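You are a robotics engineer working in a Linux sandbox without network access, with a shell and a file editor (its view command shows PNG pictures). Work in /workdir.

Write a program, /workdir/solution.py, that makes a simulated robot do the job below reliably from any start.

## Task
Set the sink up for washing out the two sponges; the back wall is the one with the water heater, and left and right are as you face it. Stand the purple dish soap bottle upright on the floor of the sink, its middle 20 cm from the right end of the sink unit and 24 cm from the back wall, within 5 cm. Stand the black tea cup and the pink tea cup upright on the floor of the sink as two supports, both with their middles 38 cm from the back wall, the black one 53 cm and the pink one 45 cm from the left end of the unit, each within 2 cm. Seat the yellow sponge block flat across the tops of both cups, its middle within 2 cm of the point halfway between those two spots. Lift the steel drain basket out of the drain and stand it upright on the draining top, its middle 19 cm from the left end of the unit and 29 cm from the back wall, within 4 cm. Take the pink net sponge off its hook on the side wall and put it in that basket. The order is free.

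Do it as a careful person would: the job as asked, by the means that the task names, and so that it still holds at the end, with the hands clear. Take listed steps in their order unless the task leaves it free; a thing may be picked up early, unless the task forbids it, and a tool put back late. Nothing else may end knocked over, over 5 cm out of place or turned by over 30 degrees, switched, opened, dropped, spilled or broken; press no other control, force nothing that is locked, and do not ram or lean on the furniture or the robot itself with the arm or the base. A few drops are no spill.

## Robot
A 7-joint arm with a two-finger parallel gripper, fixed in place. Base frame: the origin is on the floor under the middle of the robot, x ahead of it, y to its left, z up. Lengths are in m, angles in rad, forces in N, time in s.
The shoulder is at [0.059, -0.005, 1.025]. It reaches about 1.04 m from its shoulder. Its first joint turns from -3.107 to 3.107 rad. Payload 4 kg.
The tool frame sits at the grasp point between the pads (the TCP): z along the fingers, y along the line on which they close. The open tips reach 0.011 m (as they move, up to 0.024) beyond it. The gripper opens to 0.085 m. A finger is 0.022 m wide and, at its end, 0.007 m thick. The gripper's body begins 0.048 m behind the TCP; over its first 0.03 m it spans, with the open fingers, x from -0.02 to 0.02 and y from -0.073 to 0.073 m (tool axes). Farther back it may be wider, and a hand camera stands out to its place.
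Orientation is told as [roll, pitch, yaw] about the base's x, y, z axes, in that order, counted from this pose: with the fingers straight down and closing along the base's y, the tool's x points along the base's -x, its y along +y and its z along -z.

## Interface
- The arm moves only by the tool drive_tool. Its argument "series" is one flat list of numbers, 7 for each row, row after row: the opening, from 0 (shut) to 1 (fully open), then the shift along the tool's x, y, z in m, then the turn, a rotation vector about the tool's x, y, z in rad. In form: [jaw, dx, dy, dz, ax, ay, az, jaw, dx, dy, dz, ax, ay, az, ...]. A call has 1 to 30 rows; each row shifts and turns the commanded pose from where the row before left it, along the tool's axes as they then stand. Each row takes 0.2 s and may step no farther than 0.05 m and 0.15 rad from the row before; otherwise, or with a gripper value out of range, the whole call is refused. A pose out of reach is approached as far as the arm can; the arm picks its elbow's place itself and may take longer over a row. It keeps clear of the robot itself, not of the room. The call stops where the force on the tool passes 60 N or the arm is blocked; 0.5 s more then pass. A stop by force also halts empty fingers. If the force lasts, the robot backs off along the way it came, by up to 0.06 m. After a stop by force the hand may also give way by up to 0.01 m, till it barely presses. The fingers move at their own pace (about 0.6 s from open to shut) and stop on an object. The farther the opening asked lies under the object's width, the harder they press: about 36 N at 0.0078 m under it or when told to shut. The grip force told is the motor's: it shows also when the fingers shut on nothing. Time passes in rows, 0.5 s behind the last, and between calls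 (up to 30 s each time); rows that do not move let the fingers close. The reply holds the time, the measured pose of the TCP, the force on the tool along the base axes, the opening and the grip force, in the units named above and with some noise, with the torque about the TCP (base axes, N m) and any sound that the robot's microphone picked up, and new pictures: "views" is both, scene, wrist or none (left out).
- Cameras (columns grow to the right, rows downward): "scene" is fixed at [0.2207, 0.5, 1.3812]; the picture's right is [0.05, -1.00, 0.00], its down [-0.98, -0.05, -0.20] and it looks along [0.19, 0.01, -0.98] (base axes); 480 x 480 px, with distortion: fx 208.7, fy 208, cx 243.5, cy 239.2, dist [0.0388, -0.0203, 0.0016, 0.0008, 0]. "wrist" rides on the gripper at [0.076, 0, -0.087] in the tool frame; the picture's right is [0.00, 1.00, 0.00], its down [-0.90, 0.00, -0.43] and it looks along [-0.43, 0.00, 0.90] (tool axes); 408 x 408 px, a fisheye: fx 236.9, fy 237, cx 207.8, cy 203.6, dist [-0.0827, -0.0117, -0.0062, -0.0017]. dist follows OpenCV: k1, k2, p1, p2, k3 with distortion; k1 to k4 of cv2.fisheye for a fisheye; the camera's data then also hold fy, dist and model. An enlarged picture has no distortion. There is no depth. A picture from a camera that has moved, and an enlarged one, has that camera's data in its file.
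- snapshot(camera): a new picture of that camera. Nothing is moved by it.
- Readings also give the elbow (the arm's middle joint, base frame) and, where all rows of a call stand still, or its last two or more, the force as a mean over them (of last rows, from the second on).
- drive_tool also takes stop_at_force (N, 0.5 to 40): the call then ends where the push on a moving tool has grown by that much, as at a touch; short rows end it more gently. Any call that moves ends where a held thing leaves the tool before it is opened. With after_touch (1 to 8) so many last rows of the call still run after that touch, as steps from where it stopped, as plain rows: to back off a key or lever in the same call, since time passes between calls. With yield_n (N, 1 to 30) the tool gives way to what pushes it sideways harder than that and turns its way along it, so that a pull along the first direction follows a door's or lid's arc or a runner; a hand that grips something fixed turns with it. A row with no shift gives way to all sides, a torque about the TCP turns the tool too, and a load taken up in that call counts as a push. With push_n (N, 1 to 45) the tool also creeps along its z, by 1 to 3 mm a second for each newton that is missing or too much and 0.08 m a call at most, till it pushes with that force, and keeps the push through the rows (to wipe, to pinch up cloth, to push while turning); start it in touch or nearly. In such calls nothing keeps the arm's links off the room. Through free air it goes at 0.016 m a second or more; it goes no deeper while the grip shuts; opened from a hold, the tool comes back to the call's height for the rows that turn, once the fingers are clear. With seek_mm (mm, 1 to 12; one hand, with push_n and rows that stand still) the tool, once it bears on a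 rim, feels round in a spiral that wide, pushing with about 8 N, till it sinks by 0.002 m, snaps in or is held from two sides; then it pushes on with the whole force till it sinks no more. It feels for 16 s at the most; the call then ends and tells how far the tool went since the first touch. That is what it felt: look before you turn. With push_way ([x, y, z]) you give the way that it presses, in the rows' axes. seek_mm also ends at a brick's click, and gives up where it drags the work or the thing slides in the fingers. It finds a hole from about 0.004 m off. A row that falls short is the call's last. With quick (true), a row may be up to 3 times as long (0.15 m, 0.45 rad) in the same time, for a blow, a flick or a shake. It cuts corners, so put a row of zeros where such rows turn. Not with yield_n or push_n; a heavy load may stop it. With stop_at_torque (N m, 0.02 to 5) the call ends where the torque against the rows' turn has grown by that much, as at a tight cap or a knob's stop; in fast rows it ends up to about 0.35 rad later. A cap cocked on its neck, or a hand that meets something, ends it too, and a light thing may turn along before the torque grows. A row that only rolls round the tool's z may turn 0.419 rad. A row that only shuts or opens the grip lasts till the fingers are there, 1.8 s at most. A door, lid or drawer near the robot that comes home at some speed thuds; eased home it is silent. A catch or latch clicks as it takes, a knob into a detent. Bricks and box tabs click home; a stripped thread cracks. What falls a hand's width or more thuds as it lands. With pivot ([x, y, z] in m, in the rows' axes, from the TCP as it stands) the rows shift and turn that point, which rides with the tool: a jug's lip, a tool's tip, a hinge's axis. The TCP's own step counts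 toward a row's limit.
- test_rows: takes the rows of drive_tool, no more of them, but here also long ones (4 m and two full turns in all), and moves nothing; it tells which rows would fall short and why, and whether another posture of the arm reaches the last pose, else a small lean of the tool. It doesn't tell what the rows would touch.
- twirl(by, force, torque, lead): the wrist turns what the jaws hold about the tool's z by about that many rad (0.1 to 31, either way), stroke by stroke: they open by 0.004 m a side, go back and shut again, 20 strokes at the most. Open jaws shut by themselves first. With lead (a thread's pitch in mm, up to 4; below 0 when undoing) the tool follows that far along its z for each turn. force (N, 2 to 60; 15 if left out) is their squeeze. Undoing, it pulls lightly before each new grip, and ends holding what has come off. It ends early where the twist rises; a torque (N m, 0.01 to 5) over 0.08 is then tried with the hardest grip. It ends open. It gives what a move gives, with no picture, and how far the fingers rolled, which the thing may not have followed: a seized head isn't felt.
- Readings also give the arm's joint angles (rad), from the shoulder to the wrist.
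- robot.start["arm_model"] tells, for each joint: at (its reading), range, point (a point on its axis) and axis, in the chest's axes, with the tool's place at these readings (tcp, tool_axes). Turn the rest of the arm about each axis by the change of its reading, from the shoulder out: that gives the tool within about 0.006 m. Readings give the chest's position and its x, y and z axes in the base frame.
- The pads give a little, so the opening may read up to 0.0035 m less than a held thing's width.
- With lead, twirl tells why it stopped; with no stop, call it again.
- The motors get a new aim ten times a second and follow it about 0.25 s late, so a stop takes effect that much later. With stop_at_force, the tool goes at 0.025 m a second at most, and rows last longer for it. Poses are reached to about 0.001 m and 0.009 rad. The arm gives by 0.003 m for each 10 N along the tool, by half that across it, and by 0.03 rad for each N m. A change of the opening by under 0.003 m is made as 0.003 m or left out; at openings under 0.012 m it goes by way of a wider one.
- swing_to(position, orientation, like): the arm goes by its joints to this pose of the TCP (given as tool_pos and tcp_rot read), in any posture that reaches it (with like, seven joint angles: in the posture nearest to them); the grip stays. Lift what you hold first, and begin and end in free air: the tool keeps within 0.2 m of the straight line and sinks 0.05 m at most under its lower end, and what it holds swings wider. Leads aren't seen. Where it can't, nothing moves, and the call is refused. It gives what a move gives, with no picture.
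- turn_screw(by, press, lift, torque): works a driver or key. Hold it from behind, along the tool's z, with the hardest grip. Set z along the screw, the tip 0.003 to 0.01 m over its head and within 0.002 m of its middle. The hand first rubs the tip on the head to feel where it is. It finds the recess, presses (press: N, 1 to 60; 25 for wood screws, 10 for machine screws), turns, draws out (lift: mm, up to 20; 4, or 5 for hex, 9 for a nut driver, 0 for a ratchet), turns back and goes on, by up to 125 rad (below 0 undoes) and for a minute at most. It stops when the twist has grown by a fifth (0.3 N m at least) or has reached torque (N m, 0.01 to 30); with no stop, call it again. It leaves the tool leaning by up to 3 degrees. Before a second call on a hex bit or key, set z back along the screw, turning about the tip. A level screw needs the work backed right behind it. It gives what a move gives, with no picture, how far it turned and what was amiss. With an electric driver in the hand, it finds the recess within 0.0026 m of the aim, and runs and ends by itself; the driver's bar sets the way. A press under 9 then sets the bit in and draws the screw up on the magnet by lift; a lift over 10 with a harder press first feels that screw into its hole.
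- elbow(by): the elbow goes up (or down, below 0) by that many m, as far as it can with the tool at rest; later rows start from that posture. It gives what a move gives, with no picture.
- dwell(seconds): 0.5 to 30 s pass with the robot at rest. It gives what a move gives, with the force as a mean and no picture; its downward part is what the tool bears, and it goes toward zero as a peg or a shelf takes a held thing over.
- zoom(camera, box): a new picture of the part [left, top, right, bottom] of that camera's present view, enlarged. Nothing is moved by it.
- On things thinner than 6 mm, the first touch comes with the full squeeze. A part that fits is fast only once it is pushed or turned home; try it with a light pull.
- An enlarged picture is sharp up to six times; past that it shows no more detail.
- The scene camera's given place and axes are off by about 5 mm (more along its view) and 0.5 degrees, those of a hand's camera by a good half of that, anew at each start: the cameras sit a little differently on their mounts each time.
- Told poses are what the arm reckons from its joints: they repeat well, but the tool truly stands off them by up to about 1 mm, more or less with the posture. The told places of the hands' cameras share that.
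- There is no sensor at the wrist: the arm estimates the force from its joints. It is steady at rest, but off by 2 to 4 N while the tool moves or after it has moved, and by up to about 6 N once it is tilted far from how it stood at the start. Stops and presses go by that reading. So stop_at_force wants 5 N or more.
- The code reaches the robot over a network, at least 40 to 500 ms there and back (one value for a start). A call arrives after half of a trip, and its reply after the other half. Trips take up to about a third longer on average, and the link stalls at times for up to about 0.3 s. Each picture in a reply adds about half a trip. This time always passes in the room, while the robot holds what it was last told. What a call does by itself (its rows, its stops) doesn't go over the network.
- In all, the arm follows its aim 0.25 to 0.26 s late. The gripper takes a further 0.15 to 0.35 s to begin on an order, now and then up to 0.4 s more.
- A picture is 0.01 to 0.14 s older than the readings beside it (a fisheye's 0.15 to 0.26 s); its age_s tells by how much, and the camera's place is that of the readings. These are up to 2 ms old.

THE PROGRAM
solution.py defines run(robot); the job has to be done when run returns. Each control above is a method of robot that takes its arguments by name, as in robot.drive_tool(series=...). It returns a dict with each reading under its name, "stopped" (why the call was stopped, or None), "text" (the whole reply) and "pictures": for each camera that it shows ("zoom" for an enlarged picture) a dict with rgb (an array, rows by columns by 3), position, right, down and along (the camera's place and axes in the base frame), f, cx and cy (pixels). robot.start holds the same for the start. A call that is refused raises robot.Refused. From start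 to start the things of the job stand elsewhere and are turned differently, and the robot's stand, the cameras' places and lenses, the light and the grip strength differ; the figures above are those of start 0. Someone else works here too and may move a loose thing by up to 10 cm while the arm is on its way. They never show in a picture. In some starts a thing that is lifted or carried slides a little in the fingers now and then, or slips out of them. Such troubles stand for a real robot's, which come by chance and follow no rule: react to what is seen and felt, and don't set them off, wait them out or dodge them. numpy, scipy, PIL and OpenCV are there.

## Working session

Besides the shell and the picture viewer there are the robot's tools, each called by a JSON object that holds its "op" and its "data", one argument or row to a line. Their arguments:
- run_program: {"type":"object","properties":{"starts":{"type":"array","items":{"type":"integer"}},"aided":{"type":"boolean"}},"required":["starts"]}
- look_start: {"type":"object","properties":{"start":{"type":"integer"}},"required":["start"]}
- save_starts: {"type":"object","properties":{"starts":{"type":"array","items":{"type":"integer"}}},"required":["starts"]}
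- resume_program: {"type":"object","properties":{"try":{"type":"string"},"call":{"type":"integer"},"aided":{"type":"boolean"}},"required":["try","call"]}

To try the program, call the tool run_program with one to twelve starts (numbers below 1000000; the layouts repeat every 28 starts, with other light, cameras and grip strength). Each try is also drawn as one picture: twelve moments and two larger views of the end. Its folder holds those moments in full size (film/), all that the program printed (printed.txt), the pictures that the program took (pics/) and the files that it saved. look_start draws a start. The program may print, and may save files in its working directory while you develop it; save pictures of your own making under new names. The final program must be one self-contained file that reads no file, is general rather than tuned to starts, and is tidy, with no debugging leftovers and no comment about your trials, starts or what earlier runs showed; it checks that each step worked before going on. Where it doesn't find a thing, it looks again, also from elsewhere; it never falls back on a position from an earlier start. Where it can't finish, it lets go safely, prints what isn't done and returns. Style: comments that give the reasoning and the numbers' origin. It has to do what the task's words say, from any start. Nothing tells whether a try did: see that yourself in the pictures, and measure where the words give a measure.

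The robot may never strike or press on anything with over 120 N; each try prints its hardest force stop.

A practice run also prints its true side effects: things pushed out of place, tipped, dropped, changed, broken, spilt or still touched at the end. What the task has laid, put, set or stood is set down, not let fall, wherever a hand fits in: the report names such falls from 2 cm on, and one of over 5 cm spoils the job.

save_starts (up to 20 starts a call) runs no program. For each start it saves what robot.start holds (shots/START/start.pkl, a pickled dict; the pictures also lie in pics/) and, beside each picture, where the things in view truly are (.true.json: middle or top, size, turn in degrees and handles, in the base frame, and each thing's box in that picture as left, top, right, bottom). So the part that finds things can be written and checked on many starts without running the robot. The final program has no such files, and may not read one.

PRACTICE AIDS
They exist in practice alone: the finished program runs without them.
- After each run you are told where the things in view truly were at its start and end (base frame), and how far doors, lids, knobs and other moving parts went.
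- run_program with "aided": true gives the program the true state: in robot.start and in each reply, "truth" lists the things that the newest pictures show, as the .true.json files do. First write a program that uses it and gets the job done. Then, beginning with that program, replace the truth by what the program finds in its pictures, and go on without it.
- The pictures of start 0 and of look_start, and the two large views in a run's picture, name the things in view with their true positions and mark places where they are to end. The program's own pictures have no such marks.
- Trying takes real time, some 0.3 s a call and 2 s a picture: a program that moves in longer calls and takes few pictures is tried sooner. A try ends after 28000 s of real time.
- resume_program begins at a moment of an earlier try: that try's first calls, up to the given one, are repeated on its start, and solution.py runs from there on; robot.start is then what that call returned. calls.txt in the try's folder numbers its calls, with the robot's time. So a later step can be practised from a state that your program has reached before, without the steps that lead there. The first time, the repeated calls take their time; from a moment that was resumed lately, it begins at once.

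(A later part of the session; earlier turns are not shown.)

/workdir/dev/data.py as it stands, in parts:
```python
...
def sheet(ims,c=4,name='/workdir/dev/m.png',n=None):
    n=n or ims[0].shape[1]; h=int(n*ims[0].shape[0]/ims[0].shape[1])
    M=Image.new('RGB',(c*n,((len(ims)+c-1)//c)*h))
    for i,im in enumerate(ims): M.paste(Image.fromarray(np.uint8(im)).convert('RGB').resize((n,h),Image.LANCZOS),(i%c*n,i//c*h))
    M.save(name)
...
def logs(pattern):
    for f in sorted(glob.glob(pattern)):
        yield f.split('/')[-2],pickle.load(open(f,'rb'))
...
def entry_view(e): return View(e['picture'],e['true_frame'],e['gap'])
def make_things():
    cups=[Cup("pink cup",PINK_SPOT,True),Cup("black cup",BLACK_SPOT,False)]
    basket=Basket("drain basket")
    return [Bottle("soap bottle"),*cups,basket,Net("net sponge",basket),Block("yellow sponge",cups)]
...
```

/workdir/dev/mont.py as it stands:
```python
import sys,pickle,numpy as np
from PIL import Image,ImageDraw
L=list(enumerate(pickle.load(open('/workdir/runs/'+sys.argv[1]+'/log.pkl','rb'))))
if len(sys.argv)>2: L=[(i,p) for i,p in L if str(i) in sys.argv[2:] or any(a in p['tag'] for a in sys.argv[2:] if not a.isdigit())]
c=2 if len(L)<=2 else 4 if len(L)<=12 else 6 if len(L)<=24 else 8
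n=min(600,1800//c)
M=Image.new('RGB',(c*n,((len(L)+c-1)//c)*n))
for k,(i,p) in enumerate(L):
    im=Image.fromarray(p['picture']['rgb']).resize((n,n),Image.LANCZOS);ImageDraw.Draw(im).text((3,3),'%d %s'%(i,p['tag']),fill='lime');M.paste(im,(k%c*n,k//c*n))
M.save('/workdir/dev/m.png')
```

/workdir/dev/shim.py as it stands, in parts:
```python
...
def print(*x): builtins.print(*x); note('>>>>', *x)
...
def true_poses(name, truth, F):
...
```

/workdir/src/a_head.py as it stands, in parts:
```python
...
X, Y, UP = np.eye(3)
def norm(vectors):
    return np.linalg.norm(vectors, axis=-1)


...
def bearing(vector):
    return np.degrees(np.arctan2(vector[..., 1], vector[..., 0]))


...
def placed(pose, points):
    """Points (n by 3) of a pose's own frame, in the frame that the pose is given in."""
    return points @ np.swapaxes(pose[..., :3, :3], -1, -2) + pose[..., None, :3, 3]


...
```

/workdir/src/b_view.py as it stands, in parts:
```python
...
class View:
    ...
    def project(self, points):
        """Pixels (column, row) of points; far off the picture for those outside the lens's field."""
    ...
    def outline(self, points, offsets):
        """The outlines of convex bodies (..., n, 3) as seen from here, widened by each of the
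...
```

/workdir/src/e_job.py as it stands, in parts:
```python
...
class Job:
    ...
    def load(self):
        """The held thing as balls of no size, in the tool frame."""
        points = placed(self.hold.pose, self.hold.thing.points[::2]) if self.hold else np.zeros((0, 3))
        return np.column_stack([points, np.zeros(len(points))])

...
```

{"op": "run_program", "data": {
  "starts": [17,26,27],
  "aided": true
}}

```text
start 17: the program ran to its end; ended at 349 s after 150 calls; force stops 0; side effects: none; picture: runs/016_start17/film.png
truly, at the start (base frame, m): dish soap bottle middle [0.143, 0.641, 0.894], turned 125.0 degrees; sink bowl top [0.52, 0.314, 0.64], turned -45.0 degrees; tea cup middle [0.07, 0.608, 0.839], turned -45.0 degrees; tea cup middle [0.216, 0.511, 0.839], turned -59.0 degrees; kitchen sponge middle [0.551, 0.17, 0.655]; drain basket middle [0.556, 0.347, 0.588], turned -25.0 degrees; draining top top [0.162, 0.615, 0.8], turned -45.0 degrees; net sponge middle [0.697, 0.031, 1.163], turned -40.0 degrees; heater outlet lever middle [0.549, 0.374, 0.94], turned to 0.0 degrees (shut 0.0, open 70.0)
truly, at the end (base frame, m): dish soap bottle middle [0.68, 0.25, 0.734], turned 146.0 degrees; sink bowl top [0.52, 0.314, 0.64], turned -45.0 degrees; tea cup middle [0.403, 0.338, 0.679], turned -52.0 degrees; tea cup middle [0.346, 0.394, 0.679], turned -59.0 degrees; kitchen sponge middle [0.37, 0.373, 0.733]; drain basket middle [0.227, 0.653, 0.838], turned 18.0 degrees; draining top top [0.162, 0.615, 0.8], turned -45.0 degrees; net sponge middle [0.22, 0.673, 0.877], turned 110.0 degrees; heater outlet lever middle [0.549, 0.374, 0.94], turned to 0.0 degrees (shut 0.0, open 70.0); heater outlet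 hose middle [0.518, 0.488, 0.988], turned to 0.0 degrees (shut 0.0, open 40.0); heater ignition button middle [0.486, 0.557, 1.093], slid to -0.0 (shut 0.0, open 0.005); heater temperature dial middle [0.497, 0.568, 1.093], turned to 100.0 degrees (shut 0.0, open 200.0); heater capacity slider middle [0.494, 0.612, 1.018], slid to 0.032 (shut 0.0, open 0.032); heater water valve middle [0.69, 0.505, 1.049], turned to 180.0 degrees (shut 0.0, open 180.0); cold tap spout middle [0.711, 0.38, 0.922], turned to 0.0 degrees (shut 0.0, open 100.0)
truly, parts that move: heater outlet lever turns from 0 (shut) to 70 (open) degrees: 0 at the start, 0 to 0 on the way, 0 at the end; heater outlet hose turns from 0 (shut) to 40 (open) degrees: 0 at the start, 0 to 0 on the way, 0 at the end; heater ignition button slides from 0 (shut) to 5 (open) mm: -0 at the start, -0 to -0 on the way, -0 at the end; heater temperature dial turns from 0 (shut) to 200 (open) degrees: 100 at the start, 100 to 100 on the way, 100 at the end; heater capacity slider slides from 0 (shut) to 32 (open) mm: 32 at the start, 32 to 32 on the way, 32 at the end; cold tap spout turns from 0 (shut) to 100 (open) degrees: 0 at the start, 0 to 0 on the way, 0 at the end; heater battery drawer slides from 0 (shut) to 85 (open) mm: 0 at the start, 0 to 0 on the way, 0 at the end; spare gas cock turns from 0 (shut) to 90 (open) degrees: 0 at the start, 0 to 0 on the way, 0 at the end
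All is in place.

start 26: the program ran to its end; ended at 132 s after 75 calls; force stops 0; side effects: none; picture: runs/016_start26/film.png
truly, at the start (base frame, m): dish soap bottle middle [0.085, 0.665, 0.894], turned -7.0 degrees; sink bowl top [0.485, 0.279, 0.64], turned -45.0 degrees; tea cup middle [-0.007, 0.603, 0.839], turned -145.0 degrees; tea cup middle [0.119, 0.519, 0.839], turned 31.0 degrees; kitchen sponge middle [0.516, 0.135, 0.655]; drain basket middle [0.52, 0.311, 0.588], turned -25.0 degrees; draining top top [0.127, 0.58, 0.8], turned -45.0 degrees; net sponge middle [0.662, -0.005, 1.163], turned -40.0 degrees; heater outlet lever middle [0.513, 0.338, 0.94], turned to 0.0 degrees (shut 0.0, open 70.0); heater outlet hose middle [0.483, 0.453, 0.988], turned to 0.0 degrees (shut 0.0, open 40.0); cold tap spout middle [0.675, 0.344, 0.922], turned to 0.0 degrees (shut 0.0, open 100.0); heater ignition button middle [0.451, 0.522, 1.093], slid to -0.0 (shut 0.0, open 0.005); heater temperature dial middle [0.462, 0.533, 1.093], turned to 100.0 degrees (shut 0.0, open 200.0); heater water valve middle [0.655, 0.47, 1.049], turned to 180.0 degrees (shut 0.0, open 180.0); heater capacity slider middle [0.459, 0.576, 1.018], slid to 0.032 (shut 0.0, open 0.032); cold tap handle middle [0.693, 0.432, 1.042], turned to 0.0 degrees (shut 0.0, open 150.0)
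truly, at the end (base frame, m): dish soap bottle middle [0.642, 0.22, 0.734], turned -26.0 degrees; sink bowl top [0.485, 0.279, 0.64], turned -45.0 degrees; tea cup middle [-0.007, 0.603, 0.839], turned -145.0 degrees; tea cup middle [0.303, 0.36, 0.679], turned 36.0 degrees; kitchen sponge middle [0.516, 0.135, 0.655]; drain basket middle [0.52, 0.311, 0.588], turned -25.0 degrees; draining top top [0.127, 0.58, 0.8], turned -45.0 degrees; net sponge middle [0.662, -0.005, 1.163], turned -40.0 degrees; heater outlet lever middle [0.513, 0.338, 0.94], turned to 0.0 degrees (shut 0.0, open 70.0); heater outlet hose middle [0.483, 0.453, 0.988], turned to 0.0 degrees (shut 0.0, open 40.0); heater ignition button middle [0.451, 0.522, 1.093], slid to -0.0 (shut 0.0, open 0.005); heater temperature dial middle [0.462, 0.533, 1.093], turned to 100.0 degrees (shut 0.0, open 200.0); heater capacity slider middle [0.459, 0.576, 1.018], slid to 0.032 (shut 0.0, open 0.032); heater water valve middle [0.655, 0.47, 1.049], turned to 180.0 degrees (shut 0.0, open 180.0)
truly, parts that move: heater outlet lever turns from 0 (shut) to 70 (open) degrees: 0 at the start, 0 to 0 on the way, 0 at the end; heater outlet hose turns from 0 (shut) to 40 (open) degrees: 0 at the start, 0 to 0 on the way, 0 at the end; cold tap spout turns from 0 (shut) to 100 (open) degrees: 0 at the start, 0 to 0 on the way, 0 at the end; heater ignition button slides from 0 (shut) to 5 (open) mm: -0 at the start, -0 to -0 on the way, -0 at the end; heater temperature dial turns from 0 (shut) to 200 (open) degrees: 100 at the start, 100 to 100 on the way, 100 at the end; heater water valve turns from 0 (shut) to 180 (open) degrees: 180 at the start, 180 to 180 on the way, 180 at the end; heater capacity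 slider slides from 0 (shut) to 32 (open) mm: 32 at the start, 32 to 32 on the way, 32 at the end; cold tap handle turns from 0 (shut) to 150 (open) degrees: 0 at the start, 0 to 0 on the way, 0 at the end
black cup: it found no way there; nothing moved
black cup: it found no way there; nothing moved
black cup: it found no way there; nothing moved
black cup: it found no way there; nothing moved
black cup: it found no way there; nothing moved
drain basket: it found no way there; nothing moved
drain basket: it found no way there; nothing moved
drain basket: it found no way there; nothing moved
drain basket: it found no way there; nothing moved
drain basket: it found no way there; nothing moved
Stopped: it found no way there; nothing moved
Not done: black cup, drain basket, net sponge, yellow sponge

start 27: the program ran to its end; ended at 983 s after 629 calls; force stops 0; side effects: none; picture: runs/016_start27/film.png
truly, at the start (base frame, m): dish soap bottle middle [0.077, 0.721, 0.894], turned -56.0 degrees; sink bowl top [0.485, 0.35, 0.64], turned -45.0 degrees; tea cup middle [-0.003, 0.675, 0.839], turned 165.0 degrees; tea cup middle [0.128, 0.565, 0.839], turned -135.0 degrees; kitchen sponge middle [0.516, 0.205, 0.655]; drain basket middle [0.52, 0.382, 0.588], turned -25.0 degrees; draining top top [0.127, 0.651, 0.8], turned -45.0 degrees; net sponge middle [0.662, 0.066, 1.163], turned -40.0 degrees; heater outlet lever middle [0.513, 0.409, 0.94], turned to 0.0 degrees (shut 0.0, open 70.0); heater outlet hose middle [0.483, 0.523, 0.988], turned to 0.0 degrees (shut 0.0, open 40.0); heater ignition button middle [0.451, 0.593, 1.093], slid to -0.0 (shut 0.0, open 0.005); heater temperature dial middle [0.462, 0.604, 1.093], turned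 to 100.0 degrees (shut 0.0, open 200.0); heater capacity slider middle [0.459, 0.647, 1.018], slid to 0.032 (shut 0.0, open 0.032); cold tap spout middle [0.675, 0.415, 0.922], turned to 0.0 degrees (shut 0.0, open 100.0)
truly, at the end (base frame, m): dish soap bottle middle [0.64, 0.291, 0.734], turned -121.0 degrees; sink bowl top [0.485, 0.35, 0.64], turned -45.0 degrees; tea cup middle [0.36, 0.382, 0.679], turned 164.0 degrees; tea cup middle [0.305, 0.438, 0.679], turned -130.0 degrees; kitchen sponge middle [0.335, 0.409, 0.733]; drain basket middle [0.19, 0.688, 0.838], turned 13.0 degrees; draining top top [0.127, 0.651, 0.8], turned -45.0 degrees; net sponge middle [0.667, 0.062, 1.163], turned -46.0 degrees; heater outlet lever middle [0.513, 0.409, 0.94], turned to 0.0 degrees (shut 0.0, open 70.0); heater outlet hose middle [0.483, 0.523, 0.988], turned to 0.0 degrees (shut 0.0, open 40.0); heater ignition button middle [0.451, 0.593, 1.093], slid to -0.0 (shut 0.0, open 0.005); heater temperature dial middle [0.462, 0.604, 1.093], turned to 100.0 degrees (shut 0.0, open 200.0); heater capacity slider middle [0.459, 0.647, 1.018], slid to 0.032 (shut 0.0, open 0.032); heater water valve middle [0.655, 0.54, 1.049], turned to 180.0 degrees (shut 0.0, open 180.0)
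truly, parts that move: heater outlet lever turns from 0 (shut) to 70 (open) degrees: 0 at the start, 0 to 0 on the way, 0 at the end; heater outlet hose turns from 0 (shut) to 40 (open) degrees: 0 at the start, 0 to 0 on the way, 0 at the end; heater ignition button slides from 0 (shut) to 5 (open) mm: -0 at the start, -0 to -0 on the way, -0 at the end; heater temperature dial turns from 0 (shut) to 200 (open) degrees: 100 at the start, 100 to 100 on the way, 100 at the end; heater capacity slider slides from 0 (shut) to 32 (open) mm: 32 at the start, 32 to 32 on the way, 32 at the end; cold tap spout turns from 0 (shut) to 100 (open) degrees: 0 at the start, 0 to 0 on the way, 0 at the end; heater water valve turns from 0 (shut) to 180 (open) degrees: 180 at the start, 180 to 180 on the way, 180 at the end; heater battery drawer slides from 0 (shut) to 85 (open) mm: 0 at the start, 0 to 0 on the way, 0 at the end
black cup: it did not come up well, so it is gripped anew
net sponge: could not get the fingers round it
net sponge: could not get the fingers round it
net sponge: it slipped out of the fingers
net sponge: could not get the fingers round it
net sponge: could not get the fingers round it
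net sponge: could not get the fingers round it
net sponge: could not get the fingers round it
net sponge: could not get the fingers round it
net sponge: could not get the fingers round it
net sponge: could not get the fingers round it
net sponge: could not get the fingers round it
net sponge: could not get the fingers round it
net sponge: could not get the fingers round it
net sponge: could not get the fingers round it
net sponge: could not get the fingers round it
Not done: net sponge
```

```bash
cd /workdir && grep -n ">>>>" runs/016_start26/out.txt | head -2; n=$(grep -n ">>>>" runs/016_start26/out.txt | head -1 | cut -d: -f1); sed -n "$((n-42)),$((n+4))p" runs/016_start26/out.txt | cut -c1-190
```

```text
110:>>>> black cup: it found no way there; nothing moved
113:>>>> black cup: it found no way there; nothing moved
   at soap bottle [0.15  0.067 0.64 ] 15.0 tilt 0 scores [0.58] [0.58] err [-2. -1.  0.] -4
move pink cup
pick pink cup
  #35 drive_tool t=79 [ -0.109  -0.05    0.891 134.093  32.315  -0.255] gap 0.0853 0.1 F [ 2.3 -3.2 -0.1] q [ 0.4  0.4 -0.1  2.1  2.2 -0.5 -1.2] el -0.02 
  #36 drive_tool t=83 [ -0.392  -0.106   0.942 160.105  25.21   -0.107] gap 0.0853 0.0 F [ 0.7 -1.8 -0.2] q [ 1.2  0.3 -0.1  1.9  2.7 -0.6 -2. ] el -0.01 
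close_in pink cup
  #37 look 11 close_in:pink cup
   at pink cup [-0.431 -0.092  0.8  ] -20.0 tilt 0 scores [0.77] [0.77 0.25 0.24] err [-1. -3.  0.] 0
   at black cup [-0.579 -0.121  0.8  ] -4.0 tilt 0 scores [0.6] [0.6  0.27 0.27] err [-1. -3.  0.] 0
  #38 drive_tool t=86 [ -0.411  -0.099   0.9   159.99   24.924   0.375] gap 0.0853 0.0 F [ 1.1 -2.8 -0.9] q [ 1.2  0.4 -0.1  1.9  2.6 -0.5 -2. ] el -0.02 
  #39 look 12 close_in:pink cup
   at pink cup [-0.429 -0.092  0.8  ] -20.0 tilt 0 scores [0.75] [0.75 0.18 0.15] err [ 0. -3.  0.] 0
   at black cup [-0.579 -0.121  0.8  ] -4.0 tilt 0 scores [0.56] [0.55 0.25 0.25] err [-1. -3.  0.] 0
  #40 drive_tool t=89 [ -0.427  -0.092   0.859 159.959  25.21   -0.   ] gap 0.0853 0.1 F [ 2.1 -2.2  0.8] q [ 1.2  0.6 -0.2  1.9  2.6 -0.4 -1.9] el -0.03 
  #41 look 13 close_in:pink cup
   at pink cup [-0.431 -0.091  0.8  ] -20.0 tilt 0 scores [0.68] [0.68 0.26 0.23] err [-2. -2.  0.] 0
   at black cup [-0.579 -0.121  0.8  ] -4.0 tilt 0 scores [0.46] [0.46 0.22 0.16] err [-1. -3.  0.] 0
  #42 drive_tool t=92 [ -0.428  -0.092   0.859 160.048  25.21   -0.107] gap 0.0648 22.7 F [ 1.9 -2.4  0.6] q [ 1.2  0.6 -0.2  1.9  2.6 -0.4 -1.9] el -0.03 
  #43 look 14 pick:pink cup
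lift pink cup
  #44 drive_tool t=94 [ -0.428  -0.092   0.899 160.048  25.21   -0.107] gap 0.0648 22.9 F [ 0.5 -2.6 -2.2] q [ 1.2  0.5 -0.1  1.9  2.6 -0.5 -2. ] el -0.02 
  #45 look 15 lift:pink cup
      held truth: centre-tcp [-0.1493 -0.0263 -0.0597] tilt 0 yaw -145.0 [0.8, 0.878]
      held truth: centre-tcp [-0.0029  0.0009 -0.0207] tilt 0 yaw 31.0 [0.839, 0.918]
   slide [0. 0. 0.]
carry pink cup
  #46 drive_tool t=97 [ -0.261  -0.082   0.886 162.224  23.778  -0.378] gap 0.0648 22.8 F [-0.9 -1.  -0.5] q [ 0.8  0.4 -0.2  2.   2.6 -0.6 -1.6] el -0.03 
  #47 drive_tool t=99 [ -0.183  -0.072   0.739 164.995  24.981  -0.268] gap 0.0648 22.8 F [ 0.9 -1.  -0.4] q [ 0.4  0.8 -0.3  2.   2.5 -0.3 -1.1] el -0.08 
  #48 look 16 carry:pink cup
      held truth: centre-tcp [-0.0034  0.     -0.0199] tilt 0 yaw 36.0 [0.68, 0.758]
   slide [ 0. -0. -1.]
set_down pink cup
  #49 drive_tool t=101 [ -0.182  -0.072   0.74  164.993  25.726  -0.267] gap 0.0648 23.2 F [-0.2 -1.2 -0.4] q [ 0.4  0.8 -0.4  2.   2.5 -0.3 -1. ] el -0.08 
  #50 drive_tool t=105 [ -0.183  -0.071   0.699 165.032  25.439  -0.107] gap 0.0648 22.8 F [ 0.7 -2.7 -0.2] q [ 0.4  1.  -0.4  2.   2.5 -0.2 -1. ] el -0.10 stopped in row 20: the force on th
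let_go pink cup
  #51 drive_tool t=107 [ -0.183  -0.072   0.699 165.032  25.439  -0.107] gap 0.0853 0.0 F [ 0.8 -2.  -0.7] q [ 0.4  1.  -0.4  2.   2.5 -0.2 -1. ] el -0.10 
  #52 drive_tool t=109 [ -0.145  -0.082   0.78  165.006  25.439  -0.214] gap 0.0853 0.1 F [ 0.6 -1.2 -1.4] q [ 0.4  0.7 -0.3  2.   2.5 -0.5 -1.1] el -0.06 
  #53 look 17 move:pink cup
   at pink cup [-0.186 -0.074  0.64 ] -15.0 tilt 0 scores [0.81] [0.81 0.22 0.17] err [ 1. -2.  0.] 0
move black cup
pick black cup
  #54 drive_tool t=115 [ -0.151  -0.168   1.08  180.069  -0.172   0.172] gap 0.0853 0.1 F [ 0.7 -1.   0.4] q [ 2.1  0.1  1.2  1.7  3.1 -1.4 -1.6] el 0.04 
>>>> black cup: it found no way there; nothing moved
search black cup
  #55 drive_tool t=116 [ -0.15   -0.17    1.08  180.069  -0.172   0.286] gap 0.0853 0.1 F [ 1.2 -0.3  0.6] q [ 2.1  0.1  1.3  1.7  3.1 -1.4 -1.6] el 0.04 
>>>> black cup: it found no way there; nothing moved
search black cup
```

```bash
cd /workdir && n=$(grep -n "^move net" runs/016_start27/out.txt | head -1 | cut -d: -f1); sed -n "$((n)),$((n+36))p" runs/016_start27/out.txt | cut -c1-190; n=$(grep -n "slipped out" runs/016_start27/out.txt | head -1 | cut -d: -f1); echo ...;  sed -n "$((n-18)),$((n+4))p" runs/016_start27/out.txt | cut -c1-230
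```

```text
move net sponge
pick net sponge
  #113 drive_tool t=209 [-0.085 -0.034  1.099 29.918 29.791  9.998] gap 0.0852 0.2 F [0.1 0.  1.5] q [ 1.7  0.3  0.8  1.5  0.2  1.1 -1.3] el 0.07 
  #114 drive_tool t=212 [ 0.244 -0.076  1.235 -0.45  59.989  0.173] gap 0.0852 0.0 F [ 0.8 -0.4  1.2] q [ 1.3  0.5  1.1  1.3  0.5  1.2 -1.3] el 0.12 
  #115 elbow t=214 [ 0.244 -0.076  1.235 -0.384 59.989  0.243] gap 0.0852 0.0 F [-0.2  0.1  1.3] q [ 1.1  0.4  0.5  1.3  0.8  1.4 -1.5] el 0.05 
close_in net sponge
  #116 look 40 close_in:net sponge
   at net sponge [ 0.326 -0.072  1.102] 0.0 tilt 0 scores [0.48] [0.51] err [-6.  1.  8.] -6
  #117 drive_tool t=217 [ 0.284 -0.072  1.219 -0.335 59.989  0.173] gap 0.0852 0.0 F [-0.4  0.2  1.7] q [ 1.   0.4  0.5  1.3  0.8  1.3 -1.5] el 0.05 
  #118 look 41 close_in:net sponge
   at net sponge [ 0.326 -0.072  1.104] 0.0 tilt 0 scores [0.49] [0.49] err [-6.  1. 10.] -6
  #119 drive_tool t=219 [ 0.323 -0.072  1.198  0.09  59.874  0.139] gap 0.0852 0.0 F [-0.7  0.2  2.4] q [ 0.9  0.5  0.5  1.3  0.8  1.2 -1.5] el 0.06 
  #120 look 42 close_in:net sponge
   at net sponge [ 0.326 -0.076  1.112] 0.0 tilt 0 scores [0.42] [0.41] err [-6. -2. 17.] -6
  #121 drive_tool t=222 [ 0.244 -0.076  1.235 -0.22  60.39   0.172] gap 0.0852 0.1 F [ 0.  -1.1  2. ] q [ 1.1  0.4  0.5  1.3  0.8  1.4 -1.5] el 0.05 
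  #122 drive_tool t=223 [ 0.245 -0.075  1.25  -0.028 59.817 -0.348] gap 0.0852 0.0 F [0.3 0.6 1.4] q [ 1.   0.4  0.5  1.2  0.8  1.4 -1.5] el 0.05 
close_in net sponge
  #123 look 43 close_in:net sponge
   at net sponge [ 0.326 -0.071  1.104] 0.0 tilt 0 scores [0.56] [0.56] err [-6.  2. 10.] -6
  #124 drive_tool t=226 [ 0.283 -0.072  1.22   0.114 59.989  0.104] gap 0.0852 0.1 F [2.3 0.6 2.4] q [ 1.   0.4  0.5  1.3  0.8  1.3 -1.5] el 0.05 
  #125 look 44 close_in:net sponge
   at net sponge [ 0.326 -0.069  1.106] 0.0 tilt 0 scores [0.49] [0.49] err [-5.  4. 12.] -6
  #126 drive_tool t=228 [ 0.323 -0.069  1.2    0.114 59.989  0.104] gap 0.0852 0.2 F [0.2 0.4 1.8] q [ 0.9  0.5  0.5  1.3  0.8  1.2 -1.5] el 0.06 
  #127 look 45 close_in:net sponge
   at net sponge [ 0.326 -0.077  1.113] 0.0 tilt 0 scores [0.45] [0.45] err [-6. -3. 19.] -6
  #128 drive_tool t=231 [ 0.245 -0.074  1.251 -0.265 59.817 -0.174] gap 0.0852 0.0 F [-0.2 -1.3  2. ] q [ 1.   0.4  0.5  1.2  0.8  1.4 -1.5] el 0.05 
  #129 drive_tool t=232 [ 0.244 -0.076  1.252  0.119 59.932 -0.312] gap 0.0852 0.0 F [0.4 0.  1.9] q [ 1.   0.4  0.5  1.2  0.8  1.4 -1.5] el 0.05 
close_in net sponge
  #130 look 46 close_in:net sponge
   at net sponge [ 0.326 -0.071  1.104] 0.0 tilt 0 scores [0.54] [0.54] err [-6.  2. 10.] -6
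  #131 drive_tool t=235 [ 0.284 -0.072  1.22  -0.221 59.989  0.173] gap 0.0852 0.0 F [-0.9 -0.4  3. ] q [ 1.   0.4  0.5  1.3  0.8  1.3 -1.5] el 0.05 
  #132 look 47 close_in:net sponge
   at net sponge [ 0.326 -0.069  1.107] 0.0 tilt 0 scores [0.47] [0.47] err [-5.  4. 12.] -6
  #133 drive_tool t=237 [ 0.322 -0.069  1.201 -0.221 59.989  0.173] gap 0.0852 0.1 F [ 0.3 -0.2  2.2] q [ 0.9  0.5  0.5  1.3  0.8  1.2 -1.5] el 0.06 
  #134 look 48 close_in:net sponge
   at net sponge [ 0.326 -0.076  1.114] 0.0 tilt 0 scores [0.41] [0.44] err [-6. -3. 19.] -6
  #135 drive_tool t=240 [ 0.244 -0.076  1.253  0.202 59.817 -0.104] gap 0.0852 0.1 F [1.6 1.1 1.8] q [ 1.   0.4  0.5  1.2  0.8  1.4 -1.5] el 0.05 
...
   at net sponge [ 0.326 -0.07   1.106] 0.0 tilt 0 scores [0.49] [0.49] err [-6.  4. 11.] -6
  #180 drive_tool t=304 [ 0.322 -0.07   1.199 -0.457 59.875  0.347] gap 0.0852 0.1 F [ 0.4 -0.7  0.8] q [ 0.7  0.4  0.2  1.3  1.   1.3 -1.6] el 0.02 
  #181 look 68 close_in:net sponge
   at net sponge [ 0.326 -0.075  1.109] 0.0 tilt 0 scores [0.41] [0.43] err [-6. -2. 15.] -6
  #182 drive_tool t=306 [ 0.321 -0.071  1.204 -0.425 60.164  0.794] gap 0.0384 6.5 F [0.1 0.1 6.5] q [ 0.7  0.4  0.2  1.3  1.   1.3 -1.6] el 0.02 
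  #183 look 69 pick:net sponge
lift net sponge
  #184 drive_tool t=308 [ 0.322 -0.07   1.205 -0.138 59.875  0.382] gap 0.0384 6.3 F [-0.1 -0.6  0.4] q [ 0.7  0.4  0.2  1.3  1.   1.3 -1.6] el 0.02 
  #185 drive_tool t=309 [ 0.313 -0.071  1.212 -0.104 60.047  0.415] gap 0.038 5.6 F [1.8 0.3 2.3] q [ 0.7  0.4  0.2  1.3  1.   1.3 -1.6] el 0.02 
  #186 drive_tool t=310 [ 0.303 -0.071  1.218 -0.776 60.108  0.968] gap 0.038 5.2 F [ 2.6 -0.3  1.2] q [ 0.7  0.4  0.2  1.3  1.   1.3 -1.6] el 0.02 
  #187 drive_tool t=313 [ 0.278 -0.074  1.224 -1.207 61.32   1.51 ] gap 0.038 6.4 F [ 9.7 -7.5 10.2] q [ 0.8  0.4  0.2  1.3  1.   1.4 -1.6] el 0.02 
  #188 look 70 lift:net sponge
      held truth: centre-tcp [ 0.0037  0.0023 -0.0356] tilt 38 yaw -36.0 [1.109, 1.266]
   slide [-4.  0.  0.]
check_supports net sponge
  #189 drive_tool t=315 [ 0.219 -0.067  1.203 10.968 56.9    1.039] gap 0.0376 0.0 F [ 1.2 -1.4  1.1] q [ 0.8  0.3  0.1  1.5  1.   1.3 -1.6] el 0.01 stopped in row 5: the held thing left the tool; the commanded pose is 
  #190 drive_tool t=317 [ 0.219 -0.067  1.203 10.851 56.785  1.041] gap 0.0852 0.1 F [ 1.4 -1.4  1.1] q [ 0.8  0.3  0.1  1.5  1.   1.3 -1.6] el 0.01 
  #191 drive_tool t=319 [ 0.144 -0.083  1.253 10.913 56.786  1.115] gap 0.0852 0.2 F [ 0.1 -1.1  1.5] q [ 1.   0.3  0.   1.3  1.   1.5 -1.6] el 0.00 
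>>>> net sponge: it slipped out of the fingers
search net sponge
  #192 drive_tool t=323 [ 0.118 -0.066  0.873  0.01  30.195 -0.208] gap 0.0852 0.1 F [ 1.1 -0.6  1.8] q [ 0.8  0.7  0.   1.7  0.7  0.9 -2. ] el 0.00 
  #193 look 71 search:net sponge
   unseen net sponge scores [0.] [] 
```

```bash
cd /workdir && python dev/mont.py 016_start27 40 41 42 67 68 69 70 72; grep -n "net sponge \[0*\|net sponge \[ 0.3" runs/016_start17/out.txt | cut -c1-150 | head; n=$(grep -n "^lift net" runs/016_start17/out.txt | head -1 | cut -d: -f1); sed -n "$((n-3)),$((n+28))p" runs/016_start17/out.txt | cut -c1-190
```

```text
24:   at net sponge [ 0.326 -0.078  1.091] 0.0 tilt 0 scores [0.68] [] err [ 3. -2. -3.] -6
194:   at net sponge [ 0.326 -0.078  1.095] 0.0 tilt 0 scores [0.64] [0.64] err [ 3. -1.  0.] -6
197:   at net sponge [ 0.326 -0.078  1.097] 0.0 tilt 0 scores [0.63] [0.63] err [ 3. -2.  2.] -6
200:   at net sponge [ 0.326 -0.078  1.094] 0.0 tilt 0 scores [0.59] [0.59] err [ 3. -2.  0.] -6
233:   at net sponge [-0.478  0.037  0.8  ] 159.0 tilt 0 scores [0.56] [0.56] err [-8.  5. -7.] 3
292:   at net sponge [-0.478  0.037  0.8  ] 159.0 tilt 0 scores [0.46] [0.46 0.08] err [-8.  5. -7.] 3
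   at net sponge [ 0.326 -0.078  1.094] 0.0 tilt 0 scores [0.59] [0.59] err [ 3. -2.  0.] -6
  #101 drive_tool t=233 [ 0.322 -0.078  1.193 -0.193 59.875  0.417] gap 0.0405 6.6 F [ 1.4 -0.5  2.6] q [ 0.6  0.5  0.3  1.3  0.9  1.1 -1.5] el 0.03 
  #102 look 36 pick:net sponge
lift net sponge
  #103 drive_tool t=235 [ 0.322 -0.078  1.197 -0.261 59.703  0.349] gap 0.0405 6.5 F [ 1.6 -1.5 -0.6] q [ 0.6  0.5  0.3  1.3  0.9  1.1 -1.5] el 0.02 
  #104 drive_tool t=237 [ 0.314 -0.077  1.202 -0.261 59.703  0.349] gap 0.0405 6.8 F [ 3.5 -1.6  0.4] q [ 0.6  0.5  0.3  1.3  0.9  1.2 -1.5] el 0.02 
  #105 drive_tool t=239 [ 0.304 -0.078  1.207 -0.285 60.107  0.795] gap 0.0405 7.0 F [ 3.7 -0.3  0.1] q [ 0.6  0.4  0.3  1.3  0.9  1.2 -1.5] el 0.02 
  #106 drive_tool t=242 [ 0.272 -0.078  1.207 -0.047 60.104  0.207] gap 0.0405 6.6 F [3.2 0.  0.2] q [ 0.7  0.4  0.3  1.3  1.   1.2 -1.5] el 0.02 
  #107 look 37 lift:net sponge
      held truth: centre-tcp [ 0.0053 -0.     -0.0304] tilt 2 yaw -40.0 [1.103, 1.251]
   slide [ 0.  0. -2.]
check_supports net sponge
  #108 drive_tool t=246 [ 0.056 -0.058  1.15  49.892 44.691  0.316] gap 0.0405 6.4 F [ 3.5 -0.3 -0.3] q [ 0.7  0.1  0.   1.8  0.6  0.8 -1. ] el -0.01 
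  #109 drive_tool t=250 [-0.16  -0.039  1.091 99.784 30.023 -0.26 ] gap 0.0405 6.4 F [ 2.  -0.1  0.7] q [ 0.7  0.2 -0.2  1.7  0.   0.8  0.1] el -0.02 
  #110 drive_tool t=254 [ -0.376  -0.019   1.034 149.15   15.183   0.112] gap 0.0405 6.8 F [1.8 0.6 1. ] q [ 1.   0.6 -0.4  1.2  0.1  1.2  0.5] el -0.06 
  #111 look 38 check_supports:net sponge
      held truth: centre-tcp [ 0.0161 -0.0099 -0.0263] tilt 39 yaw 112.0 [0.934, 1.082]
   at drain basket [-0.443  0.02   0.8  ] 60.0 tilt 0 scores [0.62] [0.62 0.62 0.41] err [ 3.  1. -0.] -1
carry net sponge
  #112 drive_tool t=259 [ -0.462   0.031   1.004 149.522  59.817   0.348] gap 0.0405 5.9 F [0.4 0.4 2.3] q [ 0.5  0.9 -1.   1.7 -0.2  0.1  1.1] el -0.18 
  #113 elbow t=263 [ -0.462   0.031   1.004 149.694  59.817   0.348] gap 0.0405 5.9 F [-0.8  0.6  2.8] q [ 1.   0.6 -0.2  1.7 -1.6  0.6  2.1] el -0.03 
  #114 look 39 carry:net sponge
      held truth: centre-tcp [-0.0045  0.0019 -0.0317] tilt 6 yaw 111.0 [0.896, 1.047]
   slide [ 2. -1. -0.]
set_down net sponge
  #115 drive_tool t=265 [ -0.464   0.033   1.004 149.694  59.817   0.348] gap 0.0405 6.8 F [-1.   1.1  2.5] q [ 1.   0.6 -0.2  1.7 -1.6  0.6  2.1] el -0.03 
  #116 drive_tool t=272 [ -0.464   0.033   0.931 149.693  59.703   0.349] gap 0.0405 6.4 F [ 1.  -1.   2.6] q [ 1.   0.7 -0.2  1.8 -1.9  0.6  2.5] el -0.03 
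  #117 drive_tool t=276 [ -0.464   0.033   0.908 149.775  60.275   0.069] gap 0.0405 6.7 F [ 1.1 -2.2  2.6] q [ 1.   0.8 -0.1  1.8 -2.   0.6  2.6] el -0.03 stopped in row 12: the force on th
  #118 drive_tool t=278 [ -0.465   0.033   0.908 149.645  59.818   0.417] gap 0.0405 6.7 F [ 1.1 -1.   2.9] q [ 1.   0.8 -0.1  1.8 -1.9  0.6  2.5] el -0.03 stopped in row 4: the force on the
let_go net sponge
  #119 drive_tool t=280 [ -0.465   0.033   0.908 149.53   59.703   0.419] gap 0.0851 0.1 F [ 0.9 -1.1  2.2] q [ 1.   0.8 -0.1  1.8 -1.9  0.6  2.5] el -0.03 
  #120 drive_tool t=282 [ -0.397  -0.007   0.954 149.531  59.818   0.417] gap 0.0851 0.1 F [ 0.3 -1.7  3.3] q [ 0.8  0.6 -0.1  1.9 -1.8  0.7  2.5] el -0.03 
```

View /workdir/dev/m.png

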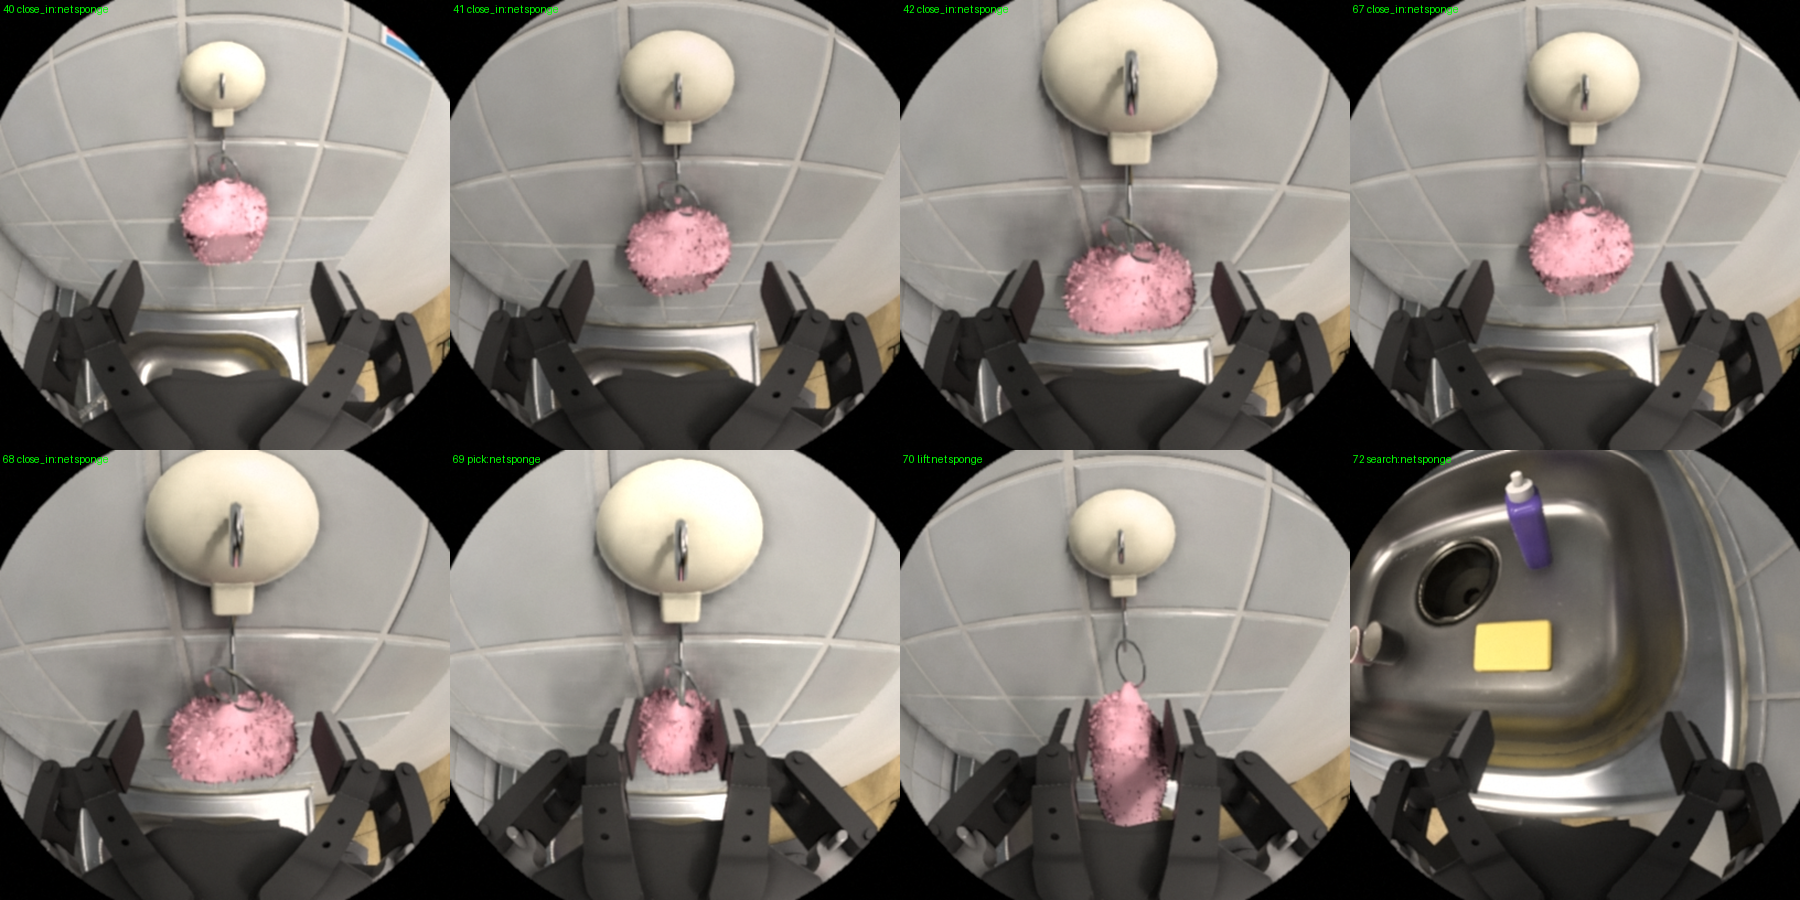

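```bash
cd /workdir && cat > dev/t_net.py <<'EOF'
exec(open('/workdir/dev/data.py').read())
D=[]
for run,L in logs('/workdir/runs/01[0-9]_start*/log.pkl'):
    for i,e in enumerate(L):
        if e['held'] or not e.get('truth'): continue
        c=true_poses('net sponge',e['truth'],e['true_frame'])
        if not c or c[0][0][2,3]<1.05: continue
        P,t=c[0]; v=entry_view(e)
        px=v.project(placed(P,UP[None]*.06))[0]
        if norm(px-204)<150 and norm(v.position-P[:3,3])<.45 and (run!='016_start27' or i<46): D.append((run,i,e,P,t))
pickle.dump(D,open('/tmp/net.pkl','wb'))
last=None
for run,i,e,P,t in D:
    if run!=last: print(); print(run,end=' ')
    last=run; print(i,(P[:3,3]*1000).round().astype(int),t.get('tilt'),round(bearing(P[:3,0])),end=' | ')
EOF
python dev/t_net.py | cut -c1-220
```

```text
010_start6 2 [ 327  -75 1094] 1 5 | 31 [ 327  -75 1094] 1 5 | 32 [ 327  -75 1094] 1 5 | 33 [ 327  -75 1094] 1 5 | 
010_start9 2 [ 326  -76 1094] 1 5 | 32 [ 326  -76 1094] 1 5 | 33 [ 326  -76 1094] 1 5 | 34 [ 326  -76 1094] 1 5 | 
011_start10 2 [ 326  -76 1094] 1 5 | 
011_start11 2 [ 325  -75 1094] 1 5 | 
011_start12 2 [ 325  -75 1094] 1 5 | 
011_start13 2 [ 325  -75 1094] 1 5 | 
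011_start14 2 [ 326  -76 1094] 1 5 | 
011_start15 2 [ 326  -74 1094] 1 5 | 
011_start16 2 [ 326  -74 1094] 1 5 | 
011_start17 2 [ 325  -75 1094] 1 5 | 
011_start18 2 [ 325  -75 1094] 1 5 | 
011_start19 2 [ 326  -76 1094] 1 5 | 
013_start20 2 [ 326  -76 1094] 1 5 | 31 [ 326  -76 1094] 1 5 | 32 [ 326  -76 1094] 1 5 | 33 [ 326  -76 1094] 1 5 | 
013_start21 2 [ 327  -75 1094] 1 5 | 31 [ 327  -75 1094] 1 5 | 32 [ 327  -75 1094] 1 5 | 33 [ 327  -75 1094] 1 5 | 
013_start22 2 [ 325  -75 1094] 1 5 | 33 [ 325  -75 1094] 1 5 | 34 [ 325  -75 1094] 1 5 | 35 [ 325  -75 1094] 1 5 | 
013_start23 2 [ 325  -75 1094] 1 5 | 
013_start24 2 [ 326  -76 1094] 1 5 | 31 [ 326  -76 1094] 1 5 | 32 [ 326  -76 1094] 1 5 | 33 [ 326  -76 1094] 1 5 | 
013_start25 2 [ 326  -76 1094] 1 5 | 31 [ 326  -76 1094] 1 5 | 32 [ 326  -76 1094] 1 5 | 33 [ 326  -76 1094] 1 5 | 
015_start17 3 [ 325  -75 1094] 1 5 | 32 [ 325  -75 1094] 1 5 | 33 [ 325  -75 1094] 1 5 | 34 [ 325  -75 1094] 1 5 | 35 [ 330  -78 1092] 3 5 | 
016_start17 3 [ 325  -75 1094] 1 5 | 33 [ 325  -75 1094] 1 5 | 34 [ 325  -75 1094] 1 5 | 35 [ 325  -75 1094] 1 5 | 36 [ 329  -76 1093] 1 5 | 
016_start26 3 [ 326  -76 1094] 1 5 | 
016_start27 3 [ 326  -76 1094] 1 5 | 40 [ 326  -76 1094] 1 5 | 41 [ 326  -76 1094] 1 5 | 42 [ 326  -76 1094] 1 5 | 43 [ 326  -76 1094] 1 5 | 44 [ 326  -76 1094] 1 5 | 45 [ 326  -76 1094] 1 5 | 
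```

```bash
cd /workdir && grep -h "sink score" runs/016*/out.txt; cat > dev/t_net2.py <<'EOF'
exec(open('/workdir/dev/data.py').read())
D=[d for d in pickle.load(open('/tmp/net.pkl','rb')) if 'pick' not in d[2]['tag']]
th=make_things()[4]
sel=[d for d in D if d[0] in('016_start27','013_start21','016_start17')]
sel=[d for d in sel if d[1] not in (43,44,45)]
ims=[]
for run,i,e,P,t in sel:
    v=entry_view(e); k=4
    im=cv2.resize(e['picture']['rgb'],None,fx=k,fy=k,interpolation=cv2.INTER_CUBIC)
    m=cv2.resize(v.colours['pink'].astype(np.float32),None,fx=k,fy=k); m=np.uint8(np.dstack([m*255]*3))
    c=v.outline(placed(P,th.points),[0])[0][0]
    out=[]
    for a in (im,m):
        cv2.polylines(a,[np.int32(v.project(c)*k+k/2-.5)],True,(0,255,0),2,cv2.LINE_AA)
        q=np.clip(v.project(c).mean(0)*k,300,408*k-300).astype(int); out.append(a[q[1]-250:q[1]+250,q[0]-300:q[0]+300])
    ims.append(np.vstack(out))
sheet(ims,6,n=300)
EOF
python dev/t_net2.py
```

```text
   sink score 0.48 [0.5124 0.3111] -45.63 err [-3. -7.]
   sink score 0.70 [0.5259 0.3152] -45.63 err [3. 5.]
   sink score 0.54 [0.4842 0.2749] -44.0 err [ 2. -3.]
   sink score 0.69 [0.4856 0.2792] -44.88 err [0. 1.]
   sink score 0.55 [0.4842 0.3469] -46.13 err [ 2. -3.]
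   sink score 0.71 [0.4844 0.3554] -46.0 err [-4.  3.]
```

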